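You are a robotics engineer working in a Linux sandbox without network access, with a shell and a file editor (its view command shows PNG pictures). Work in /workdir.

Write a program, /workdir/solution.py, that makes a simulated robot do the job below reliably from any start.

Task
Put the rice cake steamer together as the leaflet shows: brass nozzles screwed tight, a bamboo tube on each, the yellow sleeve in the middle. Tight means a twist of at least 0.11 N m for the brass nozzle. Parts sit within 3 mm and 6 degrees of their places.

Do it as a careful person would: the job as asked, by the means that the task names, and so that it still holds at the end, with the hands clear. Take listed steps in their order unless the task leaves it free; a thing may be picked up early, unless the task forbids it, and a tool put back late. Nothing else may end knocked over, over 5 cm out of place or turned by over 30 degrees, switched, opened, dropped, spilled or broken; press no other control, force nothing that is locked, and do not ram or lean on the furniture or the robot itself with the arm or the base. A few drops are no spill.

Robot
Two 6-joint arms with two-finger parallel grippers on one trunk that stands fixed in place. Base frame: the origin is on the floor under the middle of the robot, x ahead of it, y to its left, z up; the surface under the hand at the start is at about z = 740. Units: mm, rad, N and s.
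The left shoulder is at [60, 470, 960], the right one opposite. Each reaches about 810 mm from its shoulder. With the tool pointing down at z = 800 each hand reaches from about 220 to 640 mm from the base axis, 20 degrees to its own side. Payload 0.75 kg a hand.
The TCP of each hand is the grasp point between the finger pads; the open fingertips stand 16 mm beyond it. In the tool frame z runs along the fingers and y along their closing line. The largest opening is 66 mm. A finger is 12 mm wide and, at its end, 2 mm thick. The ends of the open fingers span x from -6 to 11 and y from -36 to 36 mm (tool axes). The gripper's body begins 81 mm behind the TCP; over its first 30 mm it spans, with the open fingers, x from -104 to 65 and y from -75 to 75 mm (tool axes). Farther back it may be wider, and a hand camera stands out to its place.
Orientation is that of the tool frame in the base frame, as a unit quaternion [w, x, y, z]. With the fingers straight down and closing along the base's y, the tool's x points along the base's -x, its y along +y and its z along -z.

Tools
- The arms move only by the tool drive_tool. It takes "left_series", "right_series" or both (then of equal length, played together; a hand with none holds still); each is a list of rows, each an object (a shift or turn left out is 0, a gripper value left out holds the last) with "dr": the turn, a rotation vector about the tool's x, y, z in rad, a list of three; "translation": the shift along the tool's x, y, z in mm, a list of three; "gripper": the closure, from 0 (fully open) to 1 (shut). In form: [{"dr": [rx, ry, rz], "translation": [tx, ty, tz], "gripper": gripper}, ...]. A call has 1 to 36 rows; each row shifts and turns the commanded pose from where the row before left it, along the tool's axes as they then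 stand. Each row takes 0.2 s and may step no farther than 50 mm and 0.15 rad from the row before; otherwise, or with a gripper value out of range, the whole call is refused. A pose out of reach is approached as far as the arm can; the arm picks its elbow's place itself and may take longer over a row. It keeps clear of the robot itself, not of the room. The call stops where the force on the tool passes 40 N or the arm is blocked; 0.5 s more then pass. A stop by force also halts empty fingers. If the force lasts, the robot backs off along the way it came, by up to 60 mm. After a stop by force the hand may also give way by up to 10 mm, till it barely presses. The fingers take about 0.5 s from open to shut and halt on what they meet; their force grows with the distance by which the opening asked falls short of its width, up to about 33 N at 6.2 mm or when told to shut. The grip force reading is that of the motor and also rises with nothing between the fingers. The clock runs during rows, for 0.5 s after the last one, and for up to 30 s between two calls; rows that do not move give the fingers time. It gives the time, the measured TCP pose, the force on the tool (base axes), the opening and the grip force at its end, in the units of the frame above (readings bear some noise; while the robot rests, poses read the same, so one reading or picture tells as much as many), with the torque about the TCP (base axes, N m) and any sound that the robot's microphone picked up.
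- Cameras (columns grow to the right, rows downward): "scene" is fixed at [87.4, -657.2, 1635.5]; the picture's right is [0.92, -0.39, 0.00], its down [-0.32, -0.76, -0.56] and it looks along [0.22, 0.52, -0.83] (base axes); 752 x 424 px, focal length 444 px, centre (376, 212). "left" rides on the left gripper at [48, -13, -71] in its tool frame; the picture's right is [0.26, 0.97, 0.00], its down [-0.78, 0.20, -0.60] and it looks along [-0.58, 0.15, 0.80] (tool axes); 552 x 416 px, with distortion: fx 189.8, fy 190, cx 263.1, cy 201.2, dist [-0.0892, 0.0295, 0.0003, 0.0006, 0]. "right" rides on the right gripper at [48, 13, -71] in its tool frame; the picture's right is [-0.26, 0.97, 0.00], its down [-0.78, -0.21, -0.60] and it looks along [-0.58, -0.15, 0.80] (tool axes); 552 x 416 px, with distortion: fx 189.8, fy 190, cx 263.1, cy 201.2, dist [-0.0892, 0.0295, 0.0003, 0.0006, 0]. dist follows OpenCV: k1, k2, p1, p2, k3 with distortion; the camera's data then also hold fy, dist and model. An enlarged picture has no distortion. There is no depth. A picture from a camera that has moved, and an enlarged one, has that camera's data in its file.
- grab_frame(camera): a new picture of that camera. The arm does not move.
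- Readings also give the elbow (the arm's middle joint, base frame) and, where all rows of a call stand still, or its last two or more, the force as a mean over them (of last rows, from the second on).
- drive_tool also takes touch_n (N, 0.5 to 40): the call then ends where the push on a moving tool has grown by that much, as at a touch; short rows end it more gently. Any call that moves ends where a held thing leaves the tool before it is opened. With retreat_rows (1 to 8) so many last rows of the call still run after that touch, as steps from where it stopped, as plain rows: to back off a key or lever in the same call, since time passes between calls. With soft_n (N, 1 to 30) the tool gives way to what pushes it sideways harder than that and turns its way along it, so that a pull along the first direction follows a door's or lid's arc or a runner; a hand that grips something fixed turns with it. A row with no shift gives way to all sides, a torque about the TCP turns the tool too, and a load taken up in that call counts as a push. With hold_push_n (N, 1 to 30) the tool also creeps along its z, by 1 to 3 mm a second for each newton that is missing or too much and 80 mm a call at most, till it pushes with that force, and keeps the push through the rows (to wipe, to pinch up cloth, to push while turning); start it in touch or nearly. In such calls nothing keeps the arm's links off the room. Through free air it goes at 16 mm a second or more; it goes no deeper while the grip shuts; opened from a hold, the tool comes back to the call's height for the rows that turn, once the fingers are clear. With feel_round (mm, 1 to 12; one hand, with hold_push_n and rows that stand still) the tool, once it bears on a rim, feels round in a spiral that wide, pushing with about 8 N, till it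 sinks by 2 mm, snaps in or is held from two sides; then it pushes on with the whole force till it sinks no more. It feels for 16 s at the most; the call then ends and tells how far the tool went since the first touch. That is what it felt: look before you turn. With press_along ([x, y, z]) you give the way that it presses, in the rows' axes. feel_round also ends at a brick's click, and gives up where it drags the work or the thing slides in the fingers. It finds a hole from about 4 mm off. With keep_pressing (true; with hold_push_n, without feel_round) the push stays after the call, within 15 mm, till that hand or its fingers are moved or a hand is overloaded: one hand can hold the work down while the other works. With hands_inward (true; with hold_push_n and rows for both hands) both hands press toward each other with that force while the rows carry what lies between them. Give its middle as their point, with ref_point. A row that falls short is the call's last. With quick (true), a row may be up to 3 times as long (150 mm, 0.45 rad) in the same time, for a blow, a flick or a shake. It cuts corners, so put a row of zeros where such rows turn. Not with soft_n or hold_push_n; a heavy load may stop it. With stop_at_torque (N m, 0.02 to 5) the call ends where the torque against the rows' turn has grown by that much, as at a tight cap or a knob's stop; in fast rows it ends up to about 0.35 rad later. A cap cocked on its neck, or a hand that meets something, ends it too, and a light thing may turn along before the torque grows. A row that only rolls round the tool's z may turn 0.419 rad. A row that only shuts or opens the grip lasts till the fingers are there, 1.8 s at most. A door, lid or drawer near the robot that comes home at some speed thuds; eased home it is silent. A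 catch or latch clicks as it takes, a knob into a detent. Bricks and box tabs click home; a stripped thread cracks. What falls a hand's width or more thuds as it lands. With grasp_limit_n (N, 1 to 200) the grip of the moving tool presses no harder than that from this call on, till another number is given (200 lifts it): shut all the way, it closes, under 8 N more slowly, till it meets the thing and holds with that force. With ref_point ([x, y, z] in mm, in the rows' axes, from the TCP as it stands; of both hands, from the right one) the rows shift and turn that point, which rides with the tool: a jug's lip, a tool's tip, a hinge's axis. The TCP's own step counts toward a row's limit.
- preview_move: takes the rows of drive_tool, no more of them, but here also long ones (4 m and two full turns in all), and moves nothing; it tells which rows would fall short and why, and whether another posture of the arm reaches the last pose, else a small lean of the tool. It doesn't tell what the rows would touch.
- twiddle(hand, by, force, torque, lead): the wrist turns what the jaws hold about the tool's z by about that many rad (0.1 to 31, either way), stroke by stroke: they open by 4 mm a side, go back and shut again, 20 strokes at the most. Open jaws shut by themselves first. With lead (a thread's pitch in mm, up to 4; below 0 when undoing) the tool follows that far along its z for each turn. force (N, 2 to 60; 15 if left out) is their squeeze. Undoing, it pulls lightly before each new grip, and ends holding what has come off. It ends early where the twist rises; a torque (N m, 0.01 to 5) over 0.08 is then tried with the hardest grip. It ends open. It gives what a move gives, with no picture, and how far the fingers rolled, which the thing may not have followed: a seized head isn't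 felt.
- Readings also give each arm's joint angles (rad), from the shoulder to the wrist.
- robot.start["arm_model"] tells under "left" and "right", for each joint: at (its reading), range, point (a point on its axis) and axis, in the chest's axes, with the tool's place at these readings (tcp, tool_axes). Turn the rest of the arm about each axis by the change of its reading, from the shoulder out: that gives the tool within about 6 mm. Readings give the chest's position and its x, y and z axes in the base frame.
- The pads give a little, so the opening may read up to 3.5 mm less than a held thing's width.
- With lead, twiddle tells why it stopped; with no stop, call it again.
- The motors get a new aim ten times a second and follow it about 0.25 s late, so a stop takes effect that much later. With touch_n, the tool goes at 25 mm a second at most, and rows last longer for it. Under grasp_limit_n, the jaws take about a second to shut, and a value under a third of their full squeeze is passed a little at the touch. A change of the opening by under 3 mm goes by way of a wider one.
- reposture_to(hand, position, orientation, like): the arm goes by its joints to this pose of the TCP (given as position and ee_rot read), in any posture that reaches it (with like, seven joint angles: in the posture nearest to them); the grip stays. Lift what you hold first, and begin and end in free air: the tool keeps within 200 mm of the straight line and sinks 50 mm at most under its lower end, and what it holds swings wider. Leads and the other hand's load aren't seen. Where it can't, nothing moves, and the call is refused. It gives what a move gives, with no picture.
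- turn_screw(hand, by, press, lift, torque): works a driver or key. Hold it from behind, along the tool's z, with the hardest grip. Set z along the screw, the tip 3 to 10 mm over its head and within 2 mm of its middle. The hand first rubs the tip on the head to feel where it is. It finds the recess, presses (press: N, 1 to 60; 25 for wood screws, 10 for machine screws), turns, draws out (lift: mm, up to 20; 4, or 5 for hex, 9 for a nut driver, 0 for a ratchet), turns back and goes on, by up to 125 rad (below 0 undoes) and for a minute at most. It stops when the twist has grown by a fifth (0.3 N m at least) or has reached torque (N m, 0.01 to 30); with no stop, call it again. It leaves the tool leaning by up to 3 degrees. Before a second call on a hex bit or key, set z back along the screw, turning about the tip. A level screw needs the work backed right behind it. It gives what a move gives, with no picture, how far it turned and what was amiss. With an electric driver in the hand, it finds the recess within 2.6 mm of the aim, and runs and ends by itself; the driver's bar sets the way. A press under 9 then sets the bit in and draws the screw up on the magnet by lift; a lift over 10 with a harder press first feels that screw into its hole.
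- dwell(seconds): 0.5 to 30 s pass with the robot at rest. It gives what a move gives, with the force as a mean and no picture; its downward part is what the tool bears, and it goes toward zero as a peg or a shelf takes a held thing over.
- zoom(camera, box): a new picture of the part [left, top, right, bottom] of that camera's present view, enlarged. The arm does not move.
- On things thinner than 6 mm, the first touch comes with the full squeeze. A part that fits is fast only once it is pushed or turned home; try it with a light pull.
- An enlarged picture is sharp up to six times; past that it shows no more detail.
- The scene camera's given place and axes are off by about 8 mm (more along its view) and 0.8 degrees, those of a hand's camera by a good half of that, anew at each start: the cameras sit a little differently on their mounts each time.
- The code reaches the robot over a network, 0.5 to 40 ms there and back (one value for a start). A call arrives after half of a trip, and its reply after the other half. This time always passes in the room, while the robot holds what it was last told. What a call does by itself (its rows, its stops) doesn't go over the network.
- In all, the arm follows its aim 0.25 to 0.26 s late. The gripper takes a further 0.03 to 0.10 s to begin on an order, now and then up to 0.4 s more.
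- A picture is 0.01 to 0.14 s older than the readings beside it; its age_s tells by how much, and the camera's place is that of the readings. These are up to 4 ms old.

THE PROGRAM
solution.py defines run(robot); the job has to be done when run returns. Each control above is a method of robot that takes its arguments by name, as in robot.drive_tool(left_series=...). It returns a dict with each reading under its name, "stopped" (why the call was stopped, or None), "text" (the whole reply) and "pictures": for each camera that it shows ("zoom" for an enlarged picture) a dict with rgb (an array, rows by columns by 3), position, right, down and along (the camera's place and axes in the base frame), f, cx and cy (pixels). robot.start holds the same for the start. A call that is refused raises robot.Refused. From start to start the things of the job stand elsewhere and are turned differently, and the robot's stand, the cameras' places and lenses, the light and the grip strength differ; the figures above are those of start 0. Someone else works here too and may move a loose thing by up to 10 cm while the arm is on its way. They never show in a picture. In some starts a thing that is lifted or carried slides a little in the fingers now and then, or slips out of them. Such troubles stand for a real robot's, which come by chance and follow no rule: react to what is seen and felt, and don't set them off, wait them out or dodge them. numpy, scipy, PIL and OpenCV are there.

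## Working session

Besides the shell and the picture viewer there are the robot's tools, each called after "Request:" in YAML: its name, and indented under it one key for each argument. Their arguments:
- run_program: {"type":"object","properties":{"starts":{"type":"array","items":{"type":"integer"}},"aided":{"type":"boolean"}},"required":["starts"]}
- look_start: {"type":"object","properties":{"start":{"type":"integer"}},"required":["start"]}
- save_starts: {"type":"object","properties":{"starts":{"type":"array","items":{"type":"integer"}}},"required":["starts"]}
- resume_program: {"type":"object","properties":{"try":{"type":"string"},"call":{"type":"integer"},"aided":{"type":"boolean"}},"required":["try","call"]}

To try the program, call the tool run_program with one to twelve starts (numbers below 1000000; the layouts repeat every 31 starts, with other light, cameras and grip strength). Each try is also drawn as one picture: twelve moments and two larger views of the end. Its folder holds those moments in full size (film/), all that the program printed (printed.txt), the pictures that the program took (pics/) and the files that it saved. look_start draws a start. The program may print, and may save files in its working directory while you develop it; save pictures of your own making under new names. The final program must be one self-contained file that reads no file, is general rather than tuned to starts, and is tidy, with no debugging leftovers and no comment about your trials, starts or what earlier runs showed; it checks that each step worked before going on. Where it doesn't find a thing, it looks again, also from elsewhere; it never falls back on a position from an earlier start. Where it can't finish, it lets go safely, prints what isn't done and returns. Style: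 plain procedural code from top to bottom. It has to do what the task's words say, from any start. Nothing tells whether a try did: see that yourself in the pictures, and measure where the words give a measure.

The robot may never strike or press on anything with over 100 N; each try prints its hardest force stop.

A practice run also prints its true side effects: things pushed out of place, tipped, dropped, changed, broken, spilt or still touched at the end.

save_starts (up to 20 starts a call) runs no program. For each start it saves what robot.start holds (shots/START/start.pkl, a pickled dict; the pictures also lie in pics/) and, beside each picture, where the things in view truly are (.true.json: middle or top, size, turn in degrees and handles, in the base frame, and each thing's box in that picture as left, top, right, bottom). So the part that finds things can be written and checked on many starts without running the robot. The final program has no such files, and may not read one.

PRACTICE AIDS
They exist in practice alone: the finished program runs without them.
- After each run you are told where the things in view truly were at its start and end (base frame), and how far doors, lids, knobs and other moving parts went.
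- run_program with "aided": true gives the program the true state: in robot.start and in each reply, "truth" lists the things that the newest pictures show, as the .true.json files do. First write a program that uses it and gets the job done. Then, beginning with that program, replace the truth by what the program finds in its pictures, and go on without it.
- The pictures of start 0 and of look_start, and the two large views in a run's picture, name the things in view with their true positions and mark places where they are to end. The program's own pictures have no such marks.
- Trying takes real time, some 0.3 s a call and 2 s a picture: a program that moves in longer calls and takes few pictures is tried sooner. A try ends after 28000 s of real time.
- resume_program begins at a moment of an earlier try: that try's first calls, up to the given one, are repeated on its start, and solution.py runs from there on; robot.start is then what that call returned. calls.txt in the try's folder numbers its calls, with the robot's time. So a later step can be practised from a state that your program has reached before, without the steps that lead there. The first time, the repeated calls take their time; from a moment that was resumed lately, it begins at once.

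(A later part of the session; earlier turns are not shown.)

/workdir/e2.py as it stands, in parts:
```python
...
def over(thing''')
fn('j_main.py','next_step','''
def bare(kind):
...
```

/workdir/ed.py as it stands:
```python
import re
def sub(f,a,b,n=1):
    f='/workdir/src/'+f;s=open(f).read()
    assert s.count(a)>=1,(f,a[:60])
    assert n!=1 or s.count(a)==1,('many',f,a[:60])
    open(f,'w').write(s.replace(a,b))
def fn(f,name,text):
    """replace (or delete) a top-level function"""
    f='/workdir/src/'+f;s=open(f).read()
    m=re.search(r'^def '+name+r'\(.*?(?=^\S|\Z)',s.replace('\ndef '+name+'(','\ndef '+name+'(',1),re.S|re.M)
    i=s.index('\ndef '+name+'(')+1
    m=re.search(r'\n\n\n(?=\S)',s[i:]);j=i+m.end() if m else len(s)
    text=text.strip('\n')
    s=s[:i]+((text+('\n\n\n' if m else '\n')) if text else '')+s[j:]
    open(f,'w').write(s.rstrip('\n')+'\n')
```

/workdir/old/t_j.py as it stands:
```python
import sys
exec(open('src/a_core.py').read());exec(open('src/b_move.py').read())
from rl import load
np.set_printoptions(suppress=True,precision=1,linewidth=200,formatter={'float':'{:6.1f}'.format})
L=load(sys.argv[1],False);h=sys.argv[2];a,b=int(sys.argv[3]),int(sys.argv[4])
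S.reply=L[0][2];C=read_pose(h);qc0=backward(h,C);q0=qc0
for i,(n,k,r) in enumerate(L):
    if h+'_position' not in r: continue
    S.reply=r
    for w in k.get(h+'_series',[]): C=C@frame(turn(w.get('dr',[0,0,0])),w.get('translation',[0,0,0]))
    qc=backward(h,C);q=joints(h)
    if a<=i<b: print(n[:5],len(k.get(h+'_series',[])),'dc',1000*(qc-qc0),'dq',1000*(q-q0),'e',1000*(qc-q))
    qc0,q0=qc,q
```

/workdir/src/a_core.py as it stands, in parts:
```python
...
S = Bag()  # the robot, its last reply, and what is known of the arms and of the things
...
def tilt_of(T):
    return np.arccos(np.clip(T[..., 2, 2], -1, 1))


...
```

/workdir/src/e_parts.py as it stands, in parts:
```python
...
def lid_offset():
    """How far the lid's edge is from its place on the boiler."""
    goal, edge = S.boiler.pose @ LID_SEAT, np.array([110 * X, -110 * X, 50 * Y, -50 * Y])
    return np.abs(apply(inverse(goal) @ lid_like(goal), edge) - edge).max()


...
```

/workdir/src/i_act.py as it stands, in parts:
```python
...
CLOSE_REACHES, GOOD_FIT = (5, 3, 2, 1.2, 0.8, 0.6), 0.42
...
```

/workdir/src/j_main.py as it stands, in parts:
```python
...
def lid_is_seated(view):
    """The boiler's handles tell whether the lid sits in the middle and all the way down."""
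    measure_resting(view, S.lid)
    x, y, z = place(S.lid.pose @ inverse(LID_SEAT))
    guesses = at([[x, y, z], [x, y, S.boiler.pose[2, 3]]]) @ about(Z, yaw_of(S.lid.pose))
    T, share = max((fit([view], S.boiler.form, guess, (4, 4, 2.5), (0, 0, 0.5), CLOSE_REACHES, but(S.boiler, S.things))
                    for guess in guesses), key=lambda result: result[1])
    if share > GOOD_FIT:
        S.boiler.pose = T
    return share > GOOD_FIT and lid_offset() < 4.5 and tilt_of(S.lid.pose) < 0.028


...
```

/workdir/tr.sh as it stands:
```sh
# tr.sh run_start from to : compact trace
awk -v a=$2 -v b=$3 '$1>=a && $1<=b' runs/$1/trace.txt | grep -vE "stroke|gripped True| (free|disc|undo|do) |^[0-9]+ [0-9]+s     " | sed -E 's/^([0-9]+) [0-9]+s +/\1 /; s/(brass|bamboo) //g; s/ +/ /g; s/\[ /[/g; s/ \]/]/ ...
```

Request:
run_program:
  starts: [0,1,5,8,9,10,11,13,14,15]
  aided: true

```text
start 0: the program ran to its end; ended at 929 s after 711 calls; force stops 0; side effects: none; picture: runs/025_start0/film.png
truly, at the start (base frame, mm): steamer boiler middle [482.0, -120.0, 772.0], turned -92.0 degrees; steamer lid middle [468.0, 167.0, 764.0], turned -91.0 degrees; bamboo tube middle [584.0, -67.0, 795.0], turned -109.0 degrees; red rattan sleeve middle [263.0, -498.0, 767.0], turned 151.0 degrees; bamboo tube middle [255.0, -321.0, 795.0], turned 163.0 degrees; yellow rattan sleeve middle [347.0, -390.0, 777.0], turned 43.0 degrees; bamboo tube middle [352.0, -229.0, 795.0], turned 83.0 degrees; green rattan sleeve middle [360.0, -456.0, 777.0], turned -171.0 degrees; brass nozzle middle [332.0, 350.0, 757.0], turned 132.0 degrees; brass nozzle middle [313.0, 54.0, 767.0], turned -86.0 degrees; brass nozzle middle [323.0, 243.0, 767.0], turned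 -180.0 degrees; nozzle board middle [428.0, 168.0, 756.0], turned -91.0 degrees; tube board middle [391.0, -428.0, 756.0], turned -86.0 degrees
truly, at the end (base frame, mm): steamer boiler middle [385.0, -82.0, 772.0], turned -9.0 degrees; steamer lid middle [385.0, -82.0, 811.0], turned 171.0 degrees; bamboo tube middle [384.0, -83.0, 875.0], turned -70.0 degrees; red rattan sleeve middle [314.0, -72.0, 848.0], turned -79.0 degrees; bamboo tube middle [453.0, -94.0, 875.0], turned 121.0 degrees; yellow rattan sleeve middle [384.0, -84.0, 848.0], turned 13.0 degrees; bamboo tube middle [315.0, -72.0, 875.0], turned 124.0 degrees; green rattan sleeve middle [452.0, -95.0, 848.0], turned -161.0 degrees; brass nozzle middle [315.0, -71.0, 826.0], turned 52.0 degrees; brass nozzle middle [454.0, -93.0, 826.0], turned -106.0 degrees; brass nozzle middle [385.0, -82.0, 826.0], turned 13.0 degrees; tube board middle [391.0, -428.0, 756.0], turned -86.0 degrees
The steamer is put together.
time 929 cpu 76 MB 236

start 1: the program crashed; ended at 1605 s after 1154 calls; force stops 0; side effects: none; picture: runs/025_start1/film.png
truly, at the start (base frame, mm): steamer boiler middle [476.0, 26.0, 772.0], turned -8.0 degrees; steamer lid middle [504.0, 327.0, 764.0], turned -93.0 degrees; bamboo tube middle [591.0, -113.0, 795.0], turned -98.0 degrees; red rattan sleeve middle [439.0, -155.0, 777.0], turned -91.0 degrees; bamboo tube middle [388.0, -288.0, 805.0], turned 9.0 degrees; yellow rattan sleeve middle [527.0, -408.0, 767.0], turned 136.0 degrees; bamboo tube middle [501.0, -90.0, 754.0], turned -156.0 degrees; green rattan sleeve middle [329.0, -208.0, 767.0], turned 57.0 degrees; brass nozzle middle [309.0, 190.0, 757.0], turned -71.0 degrees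; brass nozzle middle [331.0, 467.0, 763.0], turned -163.0 degrees; brass nozzle middle [313.0, 265.0, 757.0], turned -58.0 degrees; nozzle board middle [464.0, 329.0, 756.0], turned -93.0 degrees; tube board middle [460.0, -255.0, 756.0], turned -90.0 degrees; steamer leaflet middle [771.0, 2.0, 873.0], turned -102.0 degrees
truly, at the end (base frame, mm): steamer boiler middle [369.0, 26.0, 772.0], turned 68.0 degrees; steamer lid middle [369.0, 26.0, 811.0], turned -113.0 degrees; bamboo tube middle [396.0, 91.0, 875.0], turned -66.0 degrees; red rattan sleeve middle [396.0, 92.0, 848.0], turned 169.0 degrees; bamboo tube middle [369.0, 26.0, 875.0], turned 79.0 degrees; yellow rattan sleeve middle [369.0, 26.0, 848.0], turned -175.0 degrees; bamboo tube middle [342.0, -37.0, 875.0], turned -19.0 degrees; green rattan sleeve middle [342.0, -37.0, 848.0], turned 75.0 degrees; brass nozzle middle [342.0, -38.0, 826.0], turned -77.0 degrees; brass nozzle middle [396.0, 91.0, 826.0], turned -80.0 degrees; brass nozzle middle [369.0, 26.0, 826.0], turned -77.0 degrees; nozzle board middle [464.0, 330.0, 756.0], turned -94.0 degrees; tube board middle [460.0, -255.0, 756.0], turned -90.0 degrees
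While putting the tubes on: the brass nozzle isn't seen where it should be.
While putting the tubes on: the brass nozzle isn't seen where it should be.
While putting the tubes on: the brass nozzle isn't seen where it should be.
While putting the tubes on: the brass nozzle isn't seen where it should be.
time 1605 cpu 113 MB 249
Traceback (most recent call last):
  File "solution.py", line 2014, in <lambda>
    old=globals()[name];globals()[name]=lambda *a,**k:f(old,*a,**k)
                                                      ~^^^^^^^^^^^^
  File "solution.py", line 2063, in _
    try: old(Logged(robot,RESUME[1] if RESUME else 0))
         ~~~^^^^^^^^^^^^^^^^^^^^^^^^^^^^^^^^^^^^^^^^^^
  File "solution.py", line 1962, in run
    action()
    ~~~~~~^^
  File "solution.py", line 1860, in check_steamer
    view = look_down_on([S.lid, S.boiler] + doubtful * seated)
                                            ~~~~~~~~~^~~~~~~~
TypeError: can't multiply sequence by non-int of type 'numpy.bool'

start 5: the program ran to its end; ended at 1061 s after 823 calls; force stops 0; side effects: none; picture: runs/025_start5/film.png
truly, at the start (base frame, mm): steamer boiler middle [568.0, 14.0, 772.0], turned -88.0 degrees; steamer lid middle [516.0, 410.0, 764.0], turned -90.0 degrees; bamboo tube middle [450.0, 28.0, 795.0], turned 175.0 degrees; red rattan sleeve middle [435.0, -445.0, 759.0], turned 173.0 degrees; bamboo tube middle [325.0, -100.0, 795.0], turned -109.0 degrees; yellow rattan sleeve middle [337.0, -293.0, 767.0], turned 0.0 degrees; bamboo tube middle [371.0, -172.0, 805.0], turned -170.0 degrees; green rattan sleeve middle [453.0, -298.0, 777.0], turned 76.0 degrees; brass nozzle middle [313.0, 243.0, 762.0], turned 77.0 degrees; brass nozzle middle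 [347.0, 509.0, 757.0], turned -134.0 degrees; brass nozzle middle [392.0, 50.0, 757.0], turned 42.0 degrees; tube board middle [466.0, -273.0, 756.0], turned -89.0 degrees; nozzle board middle [471.0, 349.0, 756.0], turned -97.0 degrees
truly, at the end (base frame, mm): steamer boiler middle [394.0, 31.0, 772.0], turned -79.0 degrees; steamer lid middle [395.0, 32.0, 811.0], turned -79.0 degrees; bamboo tube middle [381.0, 101.0, 875.0], turned -148.0 degrees; red rattan sleeve middle [382.0, 101.0, 848.0], turned 27.0 degrees; bamboo tube middle [409.0, -36.0, 875.0], turned -140.0 degrees; yellow rattan sleeve middle [394.0, 32.0, 848.0], turned 70.0 degrees; bamboo tube middle [395.0, 32.0, 875.0], turned 161.0 degrees; green rattan sleeve middle [409.0, -35.0, 848.0], turned 76.0 degrees; brass nozzle middle [382.0, 100.0, 826.0], turned 80.0 degrees; brass nozzle middle [395.0, 32.0, 826.0], turned 168.0 degrees; brass nozzle middle [408.0, -37.0, 826.0], turned -57.0 degrees; nozzle board middle [471.0, 349.0, 756.0], turned -97.0 degrees; tube board middle [466.0, -273.0, 756.0], turned -89.0 degrees
The steamer is put together.
time 1061 cpu 102 MB 237

start 8: the program ran to its end; ended at 1404 s after 1041 calls; force stops 0; side effects: none; picture: runs/025_start8/film.png
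truly, at the start (base frame, mm): steamer boiler middle [504.0, -15.0, 772.0], turned -85.0 degrees; steamer lid middle [494.0, 313.0, 764.0], turned -81.0 degrees; bamboo tube middle [396.0, 28.0, 795.0], turned 25.0 degrees; red rattan sleeve middle [552.0, -231.0, 767.0], turned 141.0 degrees; bamboo tube middle [304.0, -342.0, 805.0], turned 53.0 degrees; yellow rattan sleeve middle [384.0, -383.0, 777.0], turned 135.0 degrees; bamboo tube middle [339.0, -505.0, 754.0], turned -180.0 degrees; green rattan sleeve middle [347.0, -143.0, 767.0], turned 45.0 degrees; brass nozzle middle [348.0, 259.0, 767.0], turned 105.0 degrees; brass nozzle middle [374.0, 166.0, 767.0], turned 42.0 degrees; brass nozzle middle [312.0, 318.0, 763.0], turned 179.0 degrees; tube board middle [397.0, -324.0, 756.0], turned -89.0 degrees; nozzle board middle [455.0, 307.0, 756.0], turned -81.0 degrees
truly, at the end (base frame, mm): steamer boiler middle [378.0, -15.0, 772.0], turned -90.0 degrees; steamer lid middle [378.0, -16.0, 811.0], turned -91.0 degrees; bamboo tube middle [378.0, 54.0, 875.0], turned 44.0 degrees; red rattan sleeve middle [377.0, 55.0, 848.0], turned 163.0 degrees; bamboo tube middle [377.0, -16.0, 875.0], turned 123.0 degrees; yellow rattan sleeve middle [377.0, -16.0, 848.0], turned -165.0 degrees; bamboo tube middle [377.0, -86.0, 875.0], turned -12.0 degrees; green rattan sleeve middle [376.0, -87.0, 848.0], turned 29.0 degrees; brass nozzle middle [378.0, -16.0, 826.0], turned 36.0 degrees; brass nozzle middle [377.0, -86.0, 826.0], turned 111.0 degrees; brass nozzle middle [378.0, 54.0, 826.0], turned -105.0 degrees; tube board middle [398.0, -324.0, 756.0], turned -89.0 degrees; nozzle board middle [455.0, 307.0, 756.0], turned -81.0 degrees
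While looking over the table: the lid isn't found.
While putting the sleeves on: the red sleeve doesn't go down into its place.
The steamer is put together.
time 1404 cpu 134 MB 247

start 9: the program crashed; ended at 1060 s after 817 calls; force stops 0; side effects: none; picture: runs/025_start9/film.png
truly, at the start (base frame, mm): steamer boiler middle [571.0, 13.0, 772.0], turned -98.0 degrees; steamer lid middle [525.0, 339.0, 764.0], turned -91.0 degrees; bamboo tube middle [401.0, -326.0, 805.0], turned -19.0 degrees; red rattan sleeve middle [601.0, -278.0, 767.0], turned -54.0 degrees; bamboo tube middle [413.0, -158.0, 805.0], turned -169.0 degrees; yellow rattan sleeve middle [333.0, -102.0, 759.0], turned -151.0 degrees; bamboo tube middle [461.0, -242.0, 805.0], turned -4.0 degrees; green rattan sleeve middle [424.0, -99.0, 767.0], turned 77.0 degrees; brass nozzle middle [323.0, 376.0, 757.0], turned 81.0 degrees; brass nozzle middle [416.0, 157.0, 757.0], turned -31.0 degrees; brass nozzle middle [337.0, 228.0, 757.0], turned -5.0 degrees; tube board middle [460.0, -255.0, 756.0], turned -90.0 degrees; nozzle board middle [485.0, 339.0, 756.0], turned -91.0 degrees
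truly, at the end (base frame, mm): steamer boiler middle [383.0, 25.0, 772.0], turned -89.0 degrees; steamer lid middle [383.0, 25.0, 811.0], turned -90.0 degrees; bamboo tube middle [384.0, -45.0, 875.0], turned 47.0 degrees; red rattan sleeve middle [383.0, 96.0, 848.0], turned -34.0 degrees; bamboo tube middle [383.0, 96.0, 875.0], turned -79.0 degrees; yellow rattan sleeve middle [383.0, 27.0, 848.0], turned 67.0 degrees; bamboo tube middle [382.0, 26.0, 875.0], turned -4.0 degrees; green rattan sleeve middle [384.0, -44.0, 848.0], turned 167.0 degrees; brass nozzle middle [383.0, 95.0, 826.0], turned 51.0 degrees; brass nozzle middle [383.0, 25.0, 826.0], turned -41.0 degrees; brass nozzle middle [384.0, -45.0, 826.0], turned 65.0 degrees; tube board middle [460.0, -255.0, 756.0], turned -90.0 degrees; nozzle board middle [485.0, 339.0, 756.0], turned -91.0 degrees
time 1060 cpu 95 MB 236
Traceback (most recent call last):
  File "solution.py", line 2014, in <lambda>
    old=globals()[name];globals()[name]=lambda *a,**k:f(old,*a,**k)
                                                      ~^^^^^^^^^^^^
  File "solution.py", line 2063, in _
    try: old(Logged(robot,RESUME[1] if RESUME else 0))
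         ~~~^^^^^^^^^^^^^^^^^^^^^^^^^^^^^^^^^^^^^^^^^^
  File "solution.py", line 1962, in run
    action()
    ~~~~~~^^
  File "solution.py", line 1860, in check_steamer
    view = look_down_on([S.lid, S.boiler] + doubtful * seated)
                                            ~~~~~~~~~^~~~~~~~
TypeError: can't multiply sequence by non-int of type 'numpy.bool'

start 10: the program ran to its end; ended at 1148 s after 873 calls; force stops 0; side effects: none; picture: runs/025_start10/film.png
truly, at the start (base frame, mm): steamer boiler middle [441.0, -40.0, 772.0], turned -86.0 degrees; steamer lid middle [432.0, 296.0, 764.0], turned -100.0 degrees; bamboo tube middle [302.0, -432.0, 795.0], turned 177.0 degrees; red rattan sleeve middle [262.0, -241.0, 777.0], turned 122.0 degrees; bamboo tube middle [451.0, -442.0, 795.0], turned 84.0 degrees; yellow rattan sleeve middle [423.0, -353.0, 777.0], turned -47.0 degrees; bamboo tube middle [356.0, -232.0, 805.0], turned 163.0 degrees; green rattan sleeve middle [282.0, -122.0, 767.0], turned 134.0 degrees; brass nozzle middle [328.0, 20.0, 757.0], turned 53.0 degrees; brass nozzle middle [303.0, 99.0, 757.0], turned 41.0 degrees; brass nozzle middle [314.0, 330.0, 767.0], turned 132.0 degrees; tube board middle [360.0, -305.0, 756.0], turned -90.0 degrees; steamer leaflet middle [689.0, 23.0, 873.0], turned -79.0 degrees; nozzle board middle [393.0, 303.0, 756.0], turned -100.0 degrees
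truly, at the end (base frame, mm): steamer boiler middle [437.0, -38.0, 772.0], turned -85.0 degrees; steamer lid middle [437.0, -38.0, 811.0], turned -85.0 degrees; bamboo tube middle [443.0, -109.0, 875.0], turned 169.0 degrees; red rattan sleeve middle [430.0, 31.0, 848.0], turned -39.0 degrees; bamboo tube middle [436.0, -38.0, 875.0], turned 95.0 degrees; yellow rattan sleeve middle [436.0, -37.0, 848.0], turned 2.0 degrees; bamboo tube middle [431.0, 32.0, 875.0], turned -130.0 degrees; green rattan sleeve middle [442.0, -108.0, 848.0], turned 104.0 degrees; brass nozzle middle [443.0, -108.0, 826.0], turned 35.0 degrees; brass nozzle middle [437.0, -38.0, 826.0], turned 132.0 degrees; brass nozzle middle [430.0, 31.0, 826.0], turned 93.0 degrees; tube board middle [360.0, -305.0, 756.0], turned -90.0 degrees; nozzle board middle [393.0, 303.0, 756.0], turned -100.0 degrees
While putting the nozzles on: the brass nozzle isn't seen where it should be.
While screwing a nozzle tight: the left arm was stopped.
The steamer is put together.
time 1148 cpu 90 MB 248

start 11: the program ran to its end; ended at 1991 s after 1474 calls; force stops 0; side effects: none; picture: runs/025_start11/film.png
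truly, at the start (base frame, mm): steamer boiler middle [506.0, -101.0, 772.0], turned 24.0 degrees; steamer lid middle [530.0, 192.0, 764.0], turned -104.0 degrees; bamboo tube middle [396.0, -312.0, 805.0], turned 54.0 degrees; red rattan sleeve middle [318.0, -354.0, 767.0], turned 142.0 degrees; bamboo tube middle [316.0, -185.0, 795.0], turned 53.0 degrees; yellow rattan sleeve middle [588.0, -345.0, 767.0], turned -167.0 degrees; bamboo tube middle [398.0, -262.0, 805.0], turned -6.0 degrees; green rattan sleeve middle [427.0, -373.0, 777.0], turned -78.0 degrees; brass nozzle middle [452.0, 366.0, 763.0], turned 14.0 degrees; brass nozzle middle [415.0, 267.0, 767.0], turned -99.0 degrees; brass nozzle middle [358.0, 149.0, 767.0], turned -90.0 degrees; tube board middle [455.0, -346.0, 756.0], turned -91.0 degrees; nozzle board middle [491.0, 202.0, 756.0], turned -104.0 degrees
truly, at the end (base frame, mm): steamer boiler middle [401.0, -33.0, 772.0], turned 76.0 degrees; steamer lid middle [401.0, -32.0, 811.0], turned -104.0 degrees; bamboo tube middle [383.0, -99.0, 875.0], turned 109.0 degrees; red rattan sleeve middle [417.0, 35.0, 848.0], turned -8.0 degrees; bamboo tube middle [418.0, 36.0, 875.0], turned 95.0 degrees; yellow rattan sleeve middle [400.0, -31.0, 848.0], turned -167.0 degrees; bamboo tube middle [401.0, -31.0, 875.0], turned 83.0 degrees; green rattan sleeve middle [382.0, -98.0, 848.0], turned -8.0 degrees; brass nozzle middle [384.0, -100.0, 826.0], turned -112.0 degrees; brass nozzle middle [418.0, 36.0, 826.0], turned -130.0 degrees; brass nozzle middle [401.0, -32.0, 826.0], turned -104.0 degrees; tube board middle [455.0, -346.0, 756.0], turned -91.0 degrees
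While screwing a nozzle tight: the right arm was stopped.
While screwing a nozzle tight: the left arm was stopped.
While screwing a nozzle tight: the left arm was stopped.
While screwing a nozzle tight: the brass nozzle isn't seen where it should be.
While screwing a nozzle tight: the right arm was stopped.
While screwing a nozzle tight: the left arm was stopped.
While screwing a nozzle tight: the left arm was stopped.
The steamer is put together.
time 1991 cpu 154 MB 249

start 13: the program ran to its end; ended at 1785 s after 1132 calls; force stops 0; side effects: none; picture: runs/025_start13/film.png
truly, at the start (base frame, mm): steamer boiler middle [513.0, -132.0, 772.0], turned -11.0 degrees; steamer lid middle [536.0, 211.0, 764.0], turned -101.0 degrees; bamboo tube middle [332.0, -100.0, 795.0], turned -26.0 degrees; red rattan sleeve middle [586.0, -362.0, 767.0], turned -153.0 degrees; bamboo tube middle [449.0, -273.0, 805.0], turned -54.0 degrees; yellow rattan sleeve middle [353.0, -431.0, 777.0], turned -165.0 degrees; bamboo tube middle [589.0, -294.0, 795.0], turned -83.0 degrees; green rattan sleeve middle [532.0, -453.0, 777.0], turned -142.0 degrees; brass nozzle middle [392.0, 257.0, 767.0], turned 27.0 degrees; brass nozzle middle [415.0, 6.0, 757.0], turned -45.0 degrees; brass nozzle middle [326.0, 125.0, 757.0], turned 34.0 degrees; nozzle board middle [497.0, 219.0, 756.0], turned -101.0 degrees; tube board middle [456.0, -354.0, 756.0], turned -89.0 degrees
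truly, at the end (base frame, mm): steamer boiler middle [396.0, -31.0, 772.0], turned -101.0 degrees; steamer lid middle [507.0, 43.0, 789.0], turned -81.0 degrees; bamboo tube middle [575.0, -1.0, 795.0], turned -30.0 degrees; red rattan sleeve middle [586.0, -362.0, 767.0], turned -153.0 degrees; bamboo tube middle [449.0, -273.0, 805.0], turned -54.0 degrees; yellow rattan sleeve middle [353.0, -431.0, 777.0], turned -165.0 degrees; bamboo tube middle [589.0, -294.0, 795.0], turned -83.0 degrees; green rattan sleeve middle [532.0, -453.0, 777.0], turned -142.0 degrees; brass nozzle middle [392.0, 257.0, 767.0], turned 27.0 degrees; brass nozzle middle [445.0, -380.0, 767.0], turned -77.0 degrees; brass nozzle middle [326.0, 125.0, 757.0], turned 34.0 degrees; tube board middle [457.0, -354.0, 756.0], turned -89.0 degrees
While putting the lid on: the left arm was stopped.
While putting the lid on: the lid isn't seen where it should be.
While putting the lid on: the lid isn't seen where it should be.
While putting the lid on: the lid isn't seen where it should be.
While putting the lid on: the lid isn't seen where it should be.
While putting the lid on: the lid isn't seen where it should be.
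While putting the lid on: the lid isn't seen where it should be.
While putting the lid on: the lid isn't seen where it should be.
While putting the lid on: the lid isn't seen where it should be.
While putting the lid on: the lid isn't seen where it should be.
While putting the lid on: the lid isn't seen where it should be.
While putting the lid on: the lid isn't seen where it should be.
While putting the lid on: the lid isn't seen where it should be.
While putting the lid on: the lid isn't seen where it should be.
While putting the lid on: the lid isn't seen where it should be.
Not done: the lid isn't on, a red sleeve isn't on, a green sleeve isn't on, a yellow sleeve isn't on, a bamboo tube isn't on, a bamboo tube isn't on, a bamboo tube isn't on, a brass nozzle isn't on, a brass nozzle isn't on, a brass nozzle isn't on.
time 1785 cpu 253 MB 248

start 14: the program ran to its end; ended at 2102 s after 1518 calls; force stops 0; side effects: none; picture: runs/025_start14/film.png
truly, at the start (base frame, mm): steamer boiler middle [540.0, 125.0, 772.0], turned -90.0 degrees; steamer lid middle [532.0, 459.0, 764.0], turned -88.0 degrees; bamboo tube middle [353.0, -292.0, 795.0], turned 55.0 degrees; red rattan sleeve middle [313.0, -59.0, 767.0], turned 116.0 degrees; bamboo tube middle [631.0, 102.0, 795.0], turned 156.0 degrees; yellow rattan sleeve middle [501.0, -325.0, 767.0], turned -74.0 degrees; bamboo tube middle [356.0, -138.0, 805.0], turned 23.0 degrees; green rattan sleeve middle [502.0, -89.0, 777.0], turned 48.0 degrees; brass nozzle middle [391.0, 223.0, 757.0], turned 5.0 degrees; brass nozzle middle [322.0, 562.0, 757.0], turned 2.0 degrees; brass nozzle middle [442.0, 114.0, 757.0], turned -125.0 degrees; tube board middle [455.0, -159.0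, 756.0], turned -87.0 degrees; nozzle board middle [492.0, 457.0, 756.0], turned -88.0 degrees; steamer leaflet middle [802.0, 88.0, 873.0], turned -80.0 degrees
truly, at the end (base frame, mm): steamer boiler middle [500.0, 98.0, 772.0], turned -133.0 degrees; steamer lid middle [500.0, 98.0, 811.0], turned -134.0 degrees; bamboo tube middle [500.0, 97.0, 875.0], turned -155.0 degrees; red rattan sleeve middle [313.0, -59.0, 767.0], turned 116.0 degrees; bamboo tube middle [631.0, 102.0, 795.0], turned 156.0 degrees; yellow rattan sleeve middle [501.0, -325.0, 767.0], turned -74.0 degrees; bamboo tube middle [548.0, 149.0, 875.0], turned 53.0 degrees; green rattan sleeve middle [502.0, -89.0, 777.0], turned 48.0 degrees; brass nozzle middle [451.0, 47.0, 826.0], turned -8.0 degrees; brass nozzle middle [548.0, 148.0, 826.0], turned -59.0 degrees; brass nozzle middle [500.0, 98.0, 826.0], turned -130.0 degrees; nozzle board middle [492.0, 457.0, 756.0], turned -88.0 degrees; red tea towel middle [502.0, -646.0, 762.0]
While putting the lid on: the boiler isn't seen where it should be.
While putting the tubes on: no hand gets at the bamboo tube.
While putting the tubes on: no hand gets at the bamboo tube.
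While putting the tubes on: no hand gets at the bamboo tube.
While putting the tubes on: no hand gets at the bamboo tube.
While putting the tubes on: no hand gets at the bamboo tube.
While putting the tubes on: no hand gets at the bamboo tube.
While putting the tubes on: no hand gets at the bamboo tube.
While putting the tubes on: no hand gets at the bamboo tube.
While putting the tubes on: no hand gets at the bamboo tube.
While putting the tubes on: no hand gets at the bamboo tube.
While putting the tubes on: no hand gets at the bamboo tube.
While putting the tubes on: no hand gets at the bamboo tube.
CAP a red sleeve isn't on, a green sleeve isn't on, a yellow sleeve isn't on, a bamboo tube isn't on
time 2102 cpu 200 MB 248

start 15: the program crashed; ended at 1116 s after 866 calls; force stops 0; side effects: none; picture: runs/025_start15/film.png
truly, at the start (base frame, mm): steamer boiler middle [505.0, -13.0, 772.0], turned -4.0 degrees; steamer lid middle [517.0, 223.0, 764.0], turned -105.0 degrees; bamboo tube middle [620.0, -245.0, 795.0], turned -153.0 degrees; red rattan sleeve middle [352.0, -436.0, 777.0], turned 102.0 degrees; bamboo tube middle [533.0, -421.0, 805.0], turned 75.0 degrees; yellow rattan sleeve middle [595.0, -397.0, 767.0], turned 57.0 degrees; bamboo tube middle [447.0, -345.0, 805.0], turned -125.0 degrees; green rattan sleeve middle [392.0, -204.0, 767.0], turned 176.0 degrees; brass nozzle middle [396.0, 339.0, 767.0], turned 165.0 degrees; brass nozzle middle [325.0, 227.0, 762.0], turned -83.0 degrees; brass nozzle middle [412.0, -123.0, 757.0], turned -151.0 degrees; nozzle board middle [478.0, 233.0, 756.0], turned -105.0 degrees; tube board middle [460.0, -355.0, 756.0], turned -90.0 degrees
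truly, at the end (base frame, mm): steamer boiler middle [373.0, -29.0, 772.0], turned -91.0 degrees; steamer lid middle [373.0, -29.0, 811.0], turned -92.0 degrees; bamboo tube middle [374.0, 41.0, 875.0], turned -119.0 degrees; red rattan sleeve middle [373.0, 41.0, 848.0], turned 172.0 degrees; bamboo tube middle [373.0, -29.0, 875.0], turned 100.0 degrees; yellow rattan sleeve middle [374.0, -28.0, 848.0], turned 76.0 degrees; bamboo tube middle [371.0, -98.0, 875.0], turned -122.0 degrees; green rattan sleeve middle [370.0, -99.0, 848.0], turned 174.0 degrees; brass nozzle middle [373.0, -29.0, 826.0], turned 120.0 degrees; brass nozzle middle [375.0, 41.0, 826.0], turned -82.0 degrees; brass nozzle middle [371.0, -98.0, 826.0], turned -143.0 degrees; nozzle board middle [478.0, 233.0, 756.0], turned -105.0 degrees; tube board middle [460.0, -355.0, 756.0], turned -90.0 degrees
While putting the sleeves on: the yellow sleeve doesn't sit on its stud.
time 1116 cpu 84 MB 248
Traceback (most recent call last):
  File "solution.py", line 2014, in <lambda>
    old=globals()[name];globals()[name]=lambda *a,**k:f(old,*a,**k)
                                                      ~^^^^^^^^^^^^
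  File "solution.py", line 2063, in _
    try: old(Logged(robot,RESUME[1] if RESUME else 0))
         ~~~^^^^^^^^^^^^^^^^^^^^^^^^^^^^^^^^^^^^^^^^^^
  File "solution.py", line 1962, in run
    action()
    ~~~~~~^^
  File "solution.py", line 1860, in check_steamer
    view = look_down_on([S.lid, S.boiler] + doubtful * seated)
                                            ~~~~~~~~~^~~~~~~~
TypeError: can't multiply sequence by non-int of type 'numpy.bool'
```

```bash
cd /workdir; python - <<'E'
from ed import *
sub('j_main.py','return share > GOOD_FIT and lid_offset() < 4.5 and tilt_of(S.lid.pose) < 0.028','return bool(share > GOOD_FIT and lid_offset() < 4.5 and tilt_of(S.lid.pose) < 0.028)')
E
grep -B4 -A1 EVENT runs/025_start11/trace.txt | cut -c1-200 | head -70; grep -B4 EVENT runs/025_start10/trace.txt | cut -c1-200; cat t_calls.py t_j.py
```

```text
219 331s   stroke right 1.72 idle -0.01 [ 0.   -0.02 -0.   -0.03  0.02  0.05  0.03] [ 1.1 -0.5 -1.6] 17.0 20.0
224 337s   meas brass nozzle [ 360.9 -114.   813. ] z[ 0.1 -0.5] yaw-40.0 d [ 0.2 -0.6 -1.4] 0.85 TRUE [361, -108, 828] 3 T0
244 357s   stroke right 2.58 idle -0.05 [0.03 0.06 0.03 0.04 0.04 0.01 0.04 0.04 0.03 0.03 0.04] [-0.2 -0.9 -1. ] 17.5 19.7
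249 364s   meas brass nozzle [ 360.5 -115.1  811.4] z[ 0.1 -0.4] yaw-40.0 d [-0.4 -1.  -1.6] 0.84 TRUE [361, -109, 826] 54 T0
276 388s EVENT stopped in row 2 (right hand): the held thing left the tool; the commanded pose is now the measured one None
276 389s PRINT While screwing a nozzle tight: the right arm was stopped.
--
587 789s   stroke left 2.58 idle 0.09 [-0.03 -0.03  0.02  0.03  0.03 -0.01 -0.02  0.   -0.   -0.02 -0.04] [ 0.6 -0.7 -1.8] 16.7 20.2
592 796s   meas brass nozzle [383.   15.3 811.5] z[0. 0.] yaw-91.1 d [-0.1 -0.3 -1.4] 0.91 TRUE [381, 18, 826] 36 T0
622 824s   stroke left 3.44 idle 0.05 [ 0.05  0.02 -0.02  0.05 -0.01  0.06  0.02  0.01  0.06 -0.01  0.12  0.14  0.06  0.13  0.08  0.09  0.11 -0.02  0.13  0.04] [-1.  -1.2  0.1] 16.2 20.1
627 830s   meas brass nozzle [377.5  20.1 810.6] z[0.1 0.3] yaw-91.1 d [-5.5  4.8 -0.9] 0.90 TRUE [375, 23, 826] -121 T0
644 845s EVENT stopped in row 2 (left hand): the held thing left the tool; the commanded pose is now the measured one None
644 846s PRINT While screwing a nozzle tight: the left arm was stopped.
--
713 946s   meas lid [374.9 -56.4 799. ] z[-0.  -0.4] yaw80.2 d [-0.9 -0.2  1.5] 0.72 TRUE [374, -51, 811] -99 T0
713 946s   seated True 1.6 0.4 [374.8 -54.7 741.7] z[0. 0.] yaw80.2 TRUE [374, -50, 772] 81 T0
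713 946s STEP screwing a nozzle tight cpu 92 lid 0.0
719 958s   meas brass nozzle [387.6  14.3 811.3] z[ 0.1 -0. ] yaw80.2 d [ 0.8  1.7 -4.2] 0.90 TRUE [386, 18, 826] -125 T0
731 970s EVENT stopped in row 3 (left hand): the held thing left the tool; the commanded pose is now the measured one None
731 971s PRINT While screwing a nozzle tight: the left arm was stopped.
--
947 1274s   meas lid [392.8 -68.8 799.6] z[ 0.  -0.5] yaw73.3 d [-0.7 -0.6  3.7] 0.81 TRUE [392, -64, 811] -106 T0
947 1274s   seated True 1.2 0.5 [392.  -67.3 742.3] z[-0.  0.] yaw73.3 TRUE [391, -64, 772] 74 T0
947 1274s STEP screwing a nozzle tight cpu 113 lid 0.0
952 1280s   meas brass nozzle [412.9  -2.  812.4] z[ 0.5 -0.3] yaw73.3 d [ 0.1 -0.3 -3.7] 0.85 TRUE [411, 4, 826] -132 T0
964 1292s EVENT stopped in row 3 (right hand): the held thing left the tool; the commanded pose is now the measured one None
964 1293s PRINT While screwing a nozzle tight: the right arm was stopped.
--
1033 1394s STEP screwing a nozzle tight cpu 122 lid 0.0
1039 1406s   meas brass nozzle [412.1   7.5 811.4] z[ 0.  -0.1] yaw74.0 d [ 0.9  1.5 -4.3] 0.89 TRUE [410, 12, 826] -131 T0
1057 1425s   stroke left 0.86 idle 0.01 [0.07 0.14 0.11 0.07 0.18 0.11 0.13 0.03] [-0.  -2.5  4.2] 13.8 20.2
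1062 1432s   meas brass nozzle [415.9  12.6 810.7] z[0.  0.1] yaw74.0 d [ 3.7  5.1 -0.8] 0.89 TRUE [414, 17, 826] -131 T0
1074 1444s EVENT stopped in row 3 (left hand): the held thing left the tool; the commanded pose is now the measured one None
1074 1445s PRINT While screwing a nozzle tight: the left arm was stopped.
--
1143 1548s   meas lid [412.1 -41.3 799.6] z[ 0.3 -0.1] yaw71.2 d [-1.2  1.4  3.6] 0.69 TRUE [411, -37, 811] -108 T0
1143 1548s   seated True 1.1 0.3 [411.5 -42.2 742.4] z[0. 0.] yaw71.2 TRUE [410, -37, 772] 72 T0
1143 1548s STEP screwing a nozzle tight cpu 134 lid 0.0
1149 1561s   meas brass nozzle [435.4  25.3 811.8] z[ 0.  -0.1] yaw71.2 d [ 0.8  0.3 -4.4] 0.91 TRUE [433, 30, 826] -132 T0
1166 1578s EVENT stopped in row 3 (left hand): the held thing left the tool; the commanded pose is now the measured one None
1166 1579s PRINT While screwing a nozzle tight: the left arm was stopped.
519 680s   stroke left 1.72 idle -0.01 [0.05 0.08 0.04 0.06 0.05 0.04 0.09] [-0.2 -0.4 -1. ] 17.1 25.0
524 687s   meas brass nozzle [440.6  34.9 812.6] z[0.4 0.1] yaw90.0 d [ 0.6 -0.1 -1.5] 0.89 TRUE [439, 31, 828] -162 T0
545 707s   stroke left 2.58 idle 0.02 [-0.01 -0.03 -0.    0.01  0.01  0.05  0.01  0.03  0.01  0.01  0.03] [-0.6 -0.  -2.1] 16.8 25.0
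550 714s   meas brass nozzle [441.   34.7 811.2] z[0.4 0.1] yaw90.0 d [ 0.4 -0.3 -1.3] 0.87 TRUE [439, 31, 827] -102 T0
577 738s EVENT stopped in row 2 (left hand): the held thing left the tool; the commanded pose is now the measured one None
import sys
exec(open('off.py').read())
L=load(sys.argv[1],False);a,b=int(sys.argv[2]),int(sys.argv[3])
for i in range(a,b+1):
    n,k,r=L[i]
    if n!='drive_tool': print(i,n);continue
    h='left' if 'left_series' in k else 'right';S.reply=r;T=read_pose(h)
    d=sum(np.array(x.get('translation',[0,0,0])) for x in k[h+'_series'])
    g=[x['gripper'] for x in k[h+'_series'] if 'gripper' in x]
    print(i,h[0],len(k[h+'_series']),'cmd',(T[:3,:3]@d).round(1),'at',place(T).round(1),'F',r[h+'_wrist_force'],'w',r[h+'_opening'],np.round(g,2) if g else '',r['stopped'] or '')
import sys
exec(open('off.py').read())
L=load(sys.argv[1],False);a,b=int(sys.argv[2]),int(sys.argv[3]);h=sys.argv[4]
S.reply=L[0][2];aim=read_pose(h)
for i in range(1,b+1):
    n,k,r=L[i]
    if n!='drive_tool' or h+'_series' not in k: continue
    for x in k[h+'_series']: aim=aim@frame(turn(x.get('dr',[0,0,0])),x.get('translation',[0,0,0]))
    S.reply=r
    if r['stopped'] or 'out of reach' in r['text']: aim=read_pose(h)
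    if i>=a: q=motors(h);print(i,'q',(q*1000).round(0),'lead',((backward(h,aim)-q)*1000).round(0),'z',r[h+'_position'][2],r[h+'_wrist_force'])
```

```bash
cd /workdir && sh tr.sh 025_start13 0 400 | head -50
```

```text
0 STEP looking over the table 
63 SURVEY 0 [[0.3,-0.3,0.2,-0.7,1.1,-1.9],[-0.7,-0.6,0.5,2.1,1.6,0.1]]
63 STEP drawing the boiler within reach 
63 grasp left tube lean 45 cost 3.0 [327.2 -98.7 740.] yaw-30 to [570. 0. 740.] yaw-30
68 meas tube [326.4 -98.3 741.7] yaw-30 d [-0.9 0.4 1.7] 0.62 TRUE [332,-100,795] -26 T0
78 meas tube [569.3 0.7 754.2] z[0.1 0.2] yaw-29 d [-0.2 0.5 0.2] 0.74 TRUE [574,0,806] -30 T0
88 lowered 2.8 in 10 at entry 2.2 end 1.3 [-1.3,0.9,6.8]
92 meas tube [570.2 -0.4 742.] yaw0 d [-0.5 0.6 2.] 0.59 TRUE [575,-1,795] -30 T0
92 STEP drawing the boiler within reach 
92 grasp right nozzle lean 10 cost 3.9 [410.7 7.2 740.] yaw60 to [435. -375. 750.5] yaw30
99 meas nozzle [410.4 8.4 740.6] yaw60 d [-0.3 1.2 0.6] 0.88 TRUE [415,6,757] -45 T0
109 meas nozzle [435.9 -374.6 766.6] z[-1. -0.6] yaw29 d [0.4 0.8 0.8] 0.86 TRUE [442,-377,782] -76 T1
117 lowered 0.3 in 7 at entry 2.6 end 2.6 [-4.9,-0.5,16.2]
121 meas nozzle [439.2 -377.6 751.4] yaw-0 d [1.9 -3.6 1.4] 0.89 TRUE [445,-380,767] -77 T0
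121 STEP drawing the boiler within reach 
121 grasp right boiler lean 0 cost 0.5 [506.7 -131.7 740.] yaw169 to 
127 meas boiler [506.8 -131.2 739.5] yaw168 d [0.1 0.5 -0.5] 0.71 TRUE [513,-132,772] -11 T0
139 meas boiler [392.3 -29.5 739.8] yaw79 d [0.2 -0.3 -0.2] 0.60 TRUE [397,-31,772] -101 T0
139 STEP lid on 
139 grasp left lid lean 0 cost 0.3 [531.8 212.5 750.] yaw78 to [392.3 -29.5 796.8] yaw79
144 meas lid [531.7 212.4 751.3] z[-0.3 0.3] yaw78 d [-0.1 -0.1 1.3] 0.75 TRUE [536,211,764] -101 T0
154 meas boiler [392.2 -30.6 739.5] yaw79 d [-0.1 -1.1 -0.3] 0.66 TRUE [397,-31,772] -101 T0
158 meas lid [390.2 -30.8 813.5] z[-0.1 -0.9] yaw79 d [-0.3 -0.6 -7.1] 0.65 TRUE [395,-32,827] -101 T1
171 lowered 7.0 in 11 at entry 0.3 end 0.4 [-0.3,-0.7,13.0]
175 meas boiler [391.9 -30.9 739.3] yaw79 d [-0.3 -0.3 -0.1] 0.60 TRUE [396,-31,772] -101 T0
176 EVENT stopped in row 1 (left hand): the held thing left the tool; the commanded pose is now the measured one None
176 PRINT While lid on: the left arm was stopped.
179 STEP looking over the table 
241 SURVEY 1 [[0.3,-0.3,0.2,-0.7,1.1,-1.9],[-0.7,-0.6,0.5,2.1,1.6,0.1]]
241 STEP lid on 
241 grasp left lid lean 20 cost 1.3 [511.8 57.9 905.8] z[-0.4 1.1] yaw79 to [391.3 -29.2 797.] yaw79
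245 meas lid [511.8 57.9 905.8] z[-0.4 1.1] yaw79 d [0. 0. 0.] 0.19 TRUE [507,43,789] -81 T36
245 PRINT While lid on: the lid isn't seen where it should be.
247 STEP looking over the table 
309 SURVEY 2 [[0.3,-0.3,0.2,-0.7,1.1,-1.9],[-0.7,-0.6,0.5,2.1,1.6,0.1]]
309 STEP lid on 
309 grasp left lid lean 20 cost 5.3 [511.8 57.9 905.8] z[-0.4 1.1] yaw79 to [390.5 -28.5 797.] yaw79
313 meas lid [511.8 57.9 905.8] z[-0.4 1.1] yaw79 d [0. 0. 0.] 0.24 TRUE [507,43,789] -81 T36
313 PRINT While lid on: the lid isn't seen where it should be.
315 STEP looking over the table 
377 SURVEY 3 [[0.3,-0.3,0.2,-0.7,1.1,-1.9],[-0.7,-0.6,0.5,2.1,1.6,0.1]]
377 STEP lid on 
377 grasp left lid lean 30 cost 8.9 [511.8 57.9 905.8] z[-0.4 1.1] yaw79 to [390.6 -30.5 797.] yaw79
381 meas lid [511.8 57.9 905.8] z[-0.4 1.1] yaw79 d [0. 0. 0.] 0.22 TRUE [507,43,789] -81 T36
381 PRINT While lid on: the lid isn't seen where it should be.
383 STEP looking over the table 
```

```bash
cd /workdir && python t_calls.py 025_start13 144 179; grep -E "^(2[0-9][0-9]) " runs/025_start13/trace.txt | head -20 | cut -c1-150
```

```text
144 zoom
145 l 2 cmd [10.7  6.3 16.8] at [487.4 221.4 824.3] F [-1.4, 0.3, -3.2] w 31.6  
146 l 7 cmd [ -9.4   1.6 -57.4] at [482.9 218.4 781. ] F [1.8, 0.2, 1.3] w 31.6  
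147 l 2 cmd [5.3 1.9 1. ] at [484.6 220.1 780.2] F [-6.2, 3.7, 1.5] w 31.6  
148 l 2 cmd [1.1 0.5 0.1] at [485.8 219.3 780.7] F [-6.4, 3.6, 1.7] w 31.6  
149 l 2 cmd [0.4 1.  8.4] at [485.9 221.3 780.7] F [5.2, -4.0, -2.2] w 31.6  
150 l 1 cmd [0. 0. 0.] at [485.6 221.7 780.3] F [4.2, -2.5, -0.5] w 7.4 [1.] 
151 l 10 cmd [  3.4  -0.5 100.6] at [482.2 224.5 869.7] F [0.3, -0.4, -6.2] w 7.4  
152 l 11 cmd [ -20.2 -156.3   47.7] at [467.8  68.5 933.9] F [-9.9, 10.4, -5.4] w 7.4  
153 dwell
154 zoom
155 l 10 cmd [-127.1  -90.3  -72.8] at [342.6 -21.9 850. ] F [4.7, -7.4, -2.9] w 7.4  
156 l 2 cmd [ 3.2 -1.8 -2.4] at [342.7 -24.4 849.6] F [-1.2, 3.1, -3.7] w 7.4  
157 dwell
158 zoom
159 l 2 cmd [ 3.2 -1.  18.9] at [347.1 -25.3 858.4] F [3.2, -6.2, -6.4] w 7.4  
160 l 2 cmd [-3.6  1.  -3.8] at [346.1 -23.5 855.1] F [8.8, -13.1, -3.7] w 7.4  
161 l 2 cmd [ -1.7   1.1 -13.1] at [344.6 -24.3 855.5] F [-5.2, 7.8, -2.8] w 7.4  
162 l 2 cmd [ 1.3  1.3 -3.3] at [346.4 -24.4 856.5] F [-6.1, 9.6, -1.6] w 7.4  
163 l 2 cmd [-1.   3.7 -5. ] at [344.7 -24.  854.2] F [-2.2, 4.5, -2.3] w 7.4  
164 l 2 cmd [ 1.2  0.3 -3.8] at [346.2 -22.2 850.5] F [0.9, -2.3, -0.3] w 7.5  
165 l 2 cmd [-2.4 -2.1 -3.3] at [346.  -23.4 848.5] F [1.4, -1.7, -0.4] w 7.4  
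166 l 2 cmd [-0.8 -0.1 -3.4] at [345.7 -23.5 845.3] F [0.7, -2.4, 0.6] w 7.4  
167 l 2 cmd [ 0.6 -1.8 -0.3] at [345.  -23.6 842.8] F [-5.2, 9.4, -1.2] w 7.4  
168 l 2 cmd [-1.1  1.9 -4.9] at [345.1 -23.6 840.9] F [0.7, -0.5, 0.5] w 7.4  
169 l 2 cmd [-0.   0.1 -2.4] at [344.6 -23.4 839.7] F [-0.1, 0.9, 5.4] w 7.4  
170 l 2 cmd [ 0.2 -0.3 -2.6] at [344.7 -23.5 839.7] F [1.0, -0.9, 8.5] w 7.4  
171 l 2 cmd [ 3.1  1.6 -2.4] at [344.9 -23.7 839.5] F [-0.3, -0.7, 13.0] w 7.4  
172 l 3 cmd [ 2.5 -4.4 59.1] at [345.5 -22.2 865. ] F [1.4, -2.4, -6.6] w 7.5  
173 l 10 cmd [118.6  92.4  55.7] at [465.1  65.9 941.6] F [-11.2, 9.4, -5.0] w 7.4  
174 dwell
175 zoom
176 l 10 cmd [-120.3  -92.3  -72.4] at [464.9  65.4 944.2] F [-7.6, 7.4, -1.4] w 0.0  stopped in row 1 (left hand): the held thing left the tool; the commanded pose is now the measured one
177 l 1 cmd [0. 0. 0.] at [464.9  65.4 941.7] F [6.6, -7.1, 2.9] w 16.0 [0.76] 
178 l 3 cmd [ 0.2  0.  20.4] at [465.4  66.1 968. ] F [-9.2, 8.0, -2.8] w 16.0  
179 l 20 cmd [ 79.4 331.5 102.2] at [ 254.3  470.4 1051.7] F [4.3, 0.1, 2.6] w 16.0  
241 372s SURVEY 1 [[0.3, -0.3, 0.2, -0.7, 1.1, -1.9], [-0.7, -0.6, 0.5, 2.1, 1.6, 0.1]]
241 372s     boiler None [391.3 -29.2 740. ] z[0. 0.] yaw79.0
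241 372s     lid None [511.8  57.9 905.8] z[-0.4  1.1] yaw79.3
241 372s     red sleeve None [ 580.4 -360.9  740. ] z[0. 0.] yaw0.0
241 372s     green sleeve None [ 525.7 -452.5  750. ] z[0. 0.] yaw0.0
241 372s     yellow sleeve None [ 346.  -429.1  750. ] z[0. 0.] yaw0.0
241 372s     bamboo tube None [ 443.8 -271.2  750. ] z[0. 0.] yaw-0.0
241 372s     bamboo tube None [570.8  -0.  740. ] z[0. 0.] yaw-0.0
241 372s     bamboo tube None [ 582.6 -293.1  740. ] z[0. 0.] yaw-0.0
241 372s     brass nozzle None [387.9 258.  750. ] z[0. 0.] yaw0.0
241 372s     brass nozzle None [ 439.6 -378.9  750. ] z[0. 0.] yaw0.0
241 372s     brass nozzle None [321.5 125.8 740. ] z[0. 0.] yaw45.0
241 372s STEP putting the lid on cpu 83 
241 372s  grasp left lid lean 20 cost 1.3 [511.8  57.9 905.8] z[-0.4  1.1] yaw79.3 to [391.3 -29.2 797. ] z[0. 0.] yaw79.0
245 395s   meas lid [511.8  57.9 905.8] z[-0.4  1.1] yaw79.3 d [0. 0. 0.] 0.19 TRUE [507, 43, 789] -81 T36
245 395s PRINT While putting the lid on: the lid isn't seen where it should be.
247 400s STEP looking over the table cpu 84 
```

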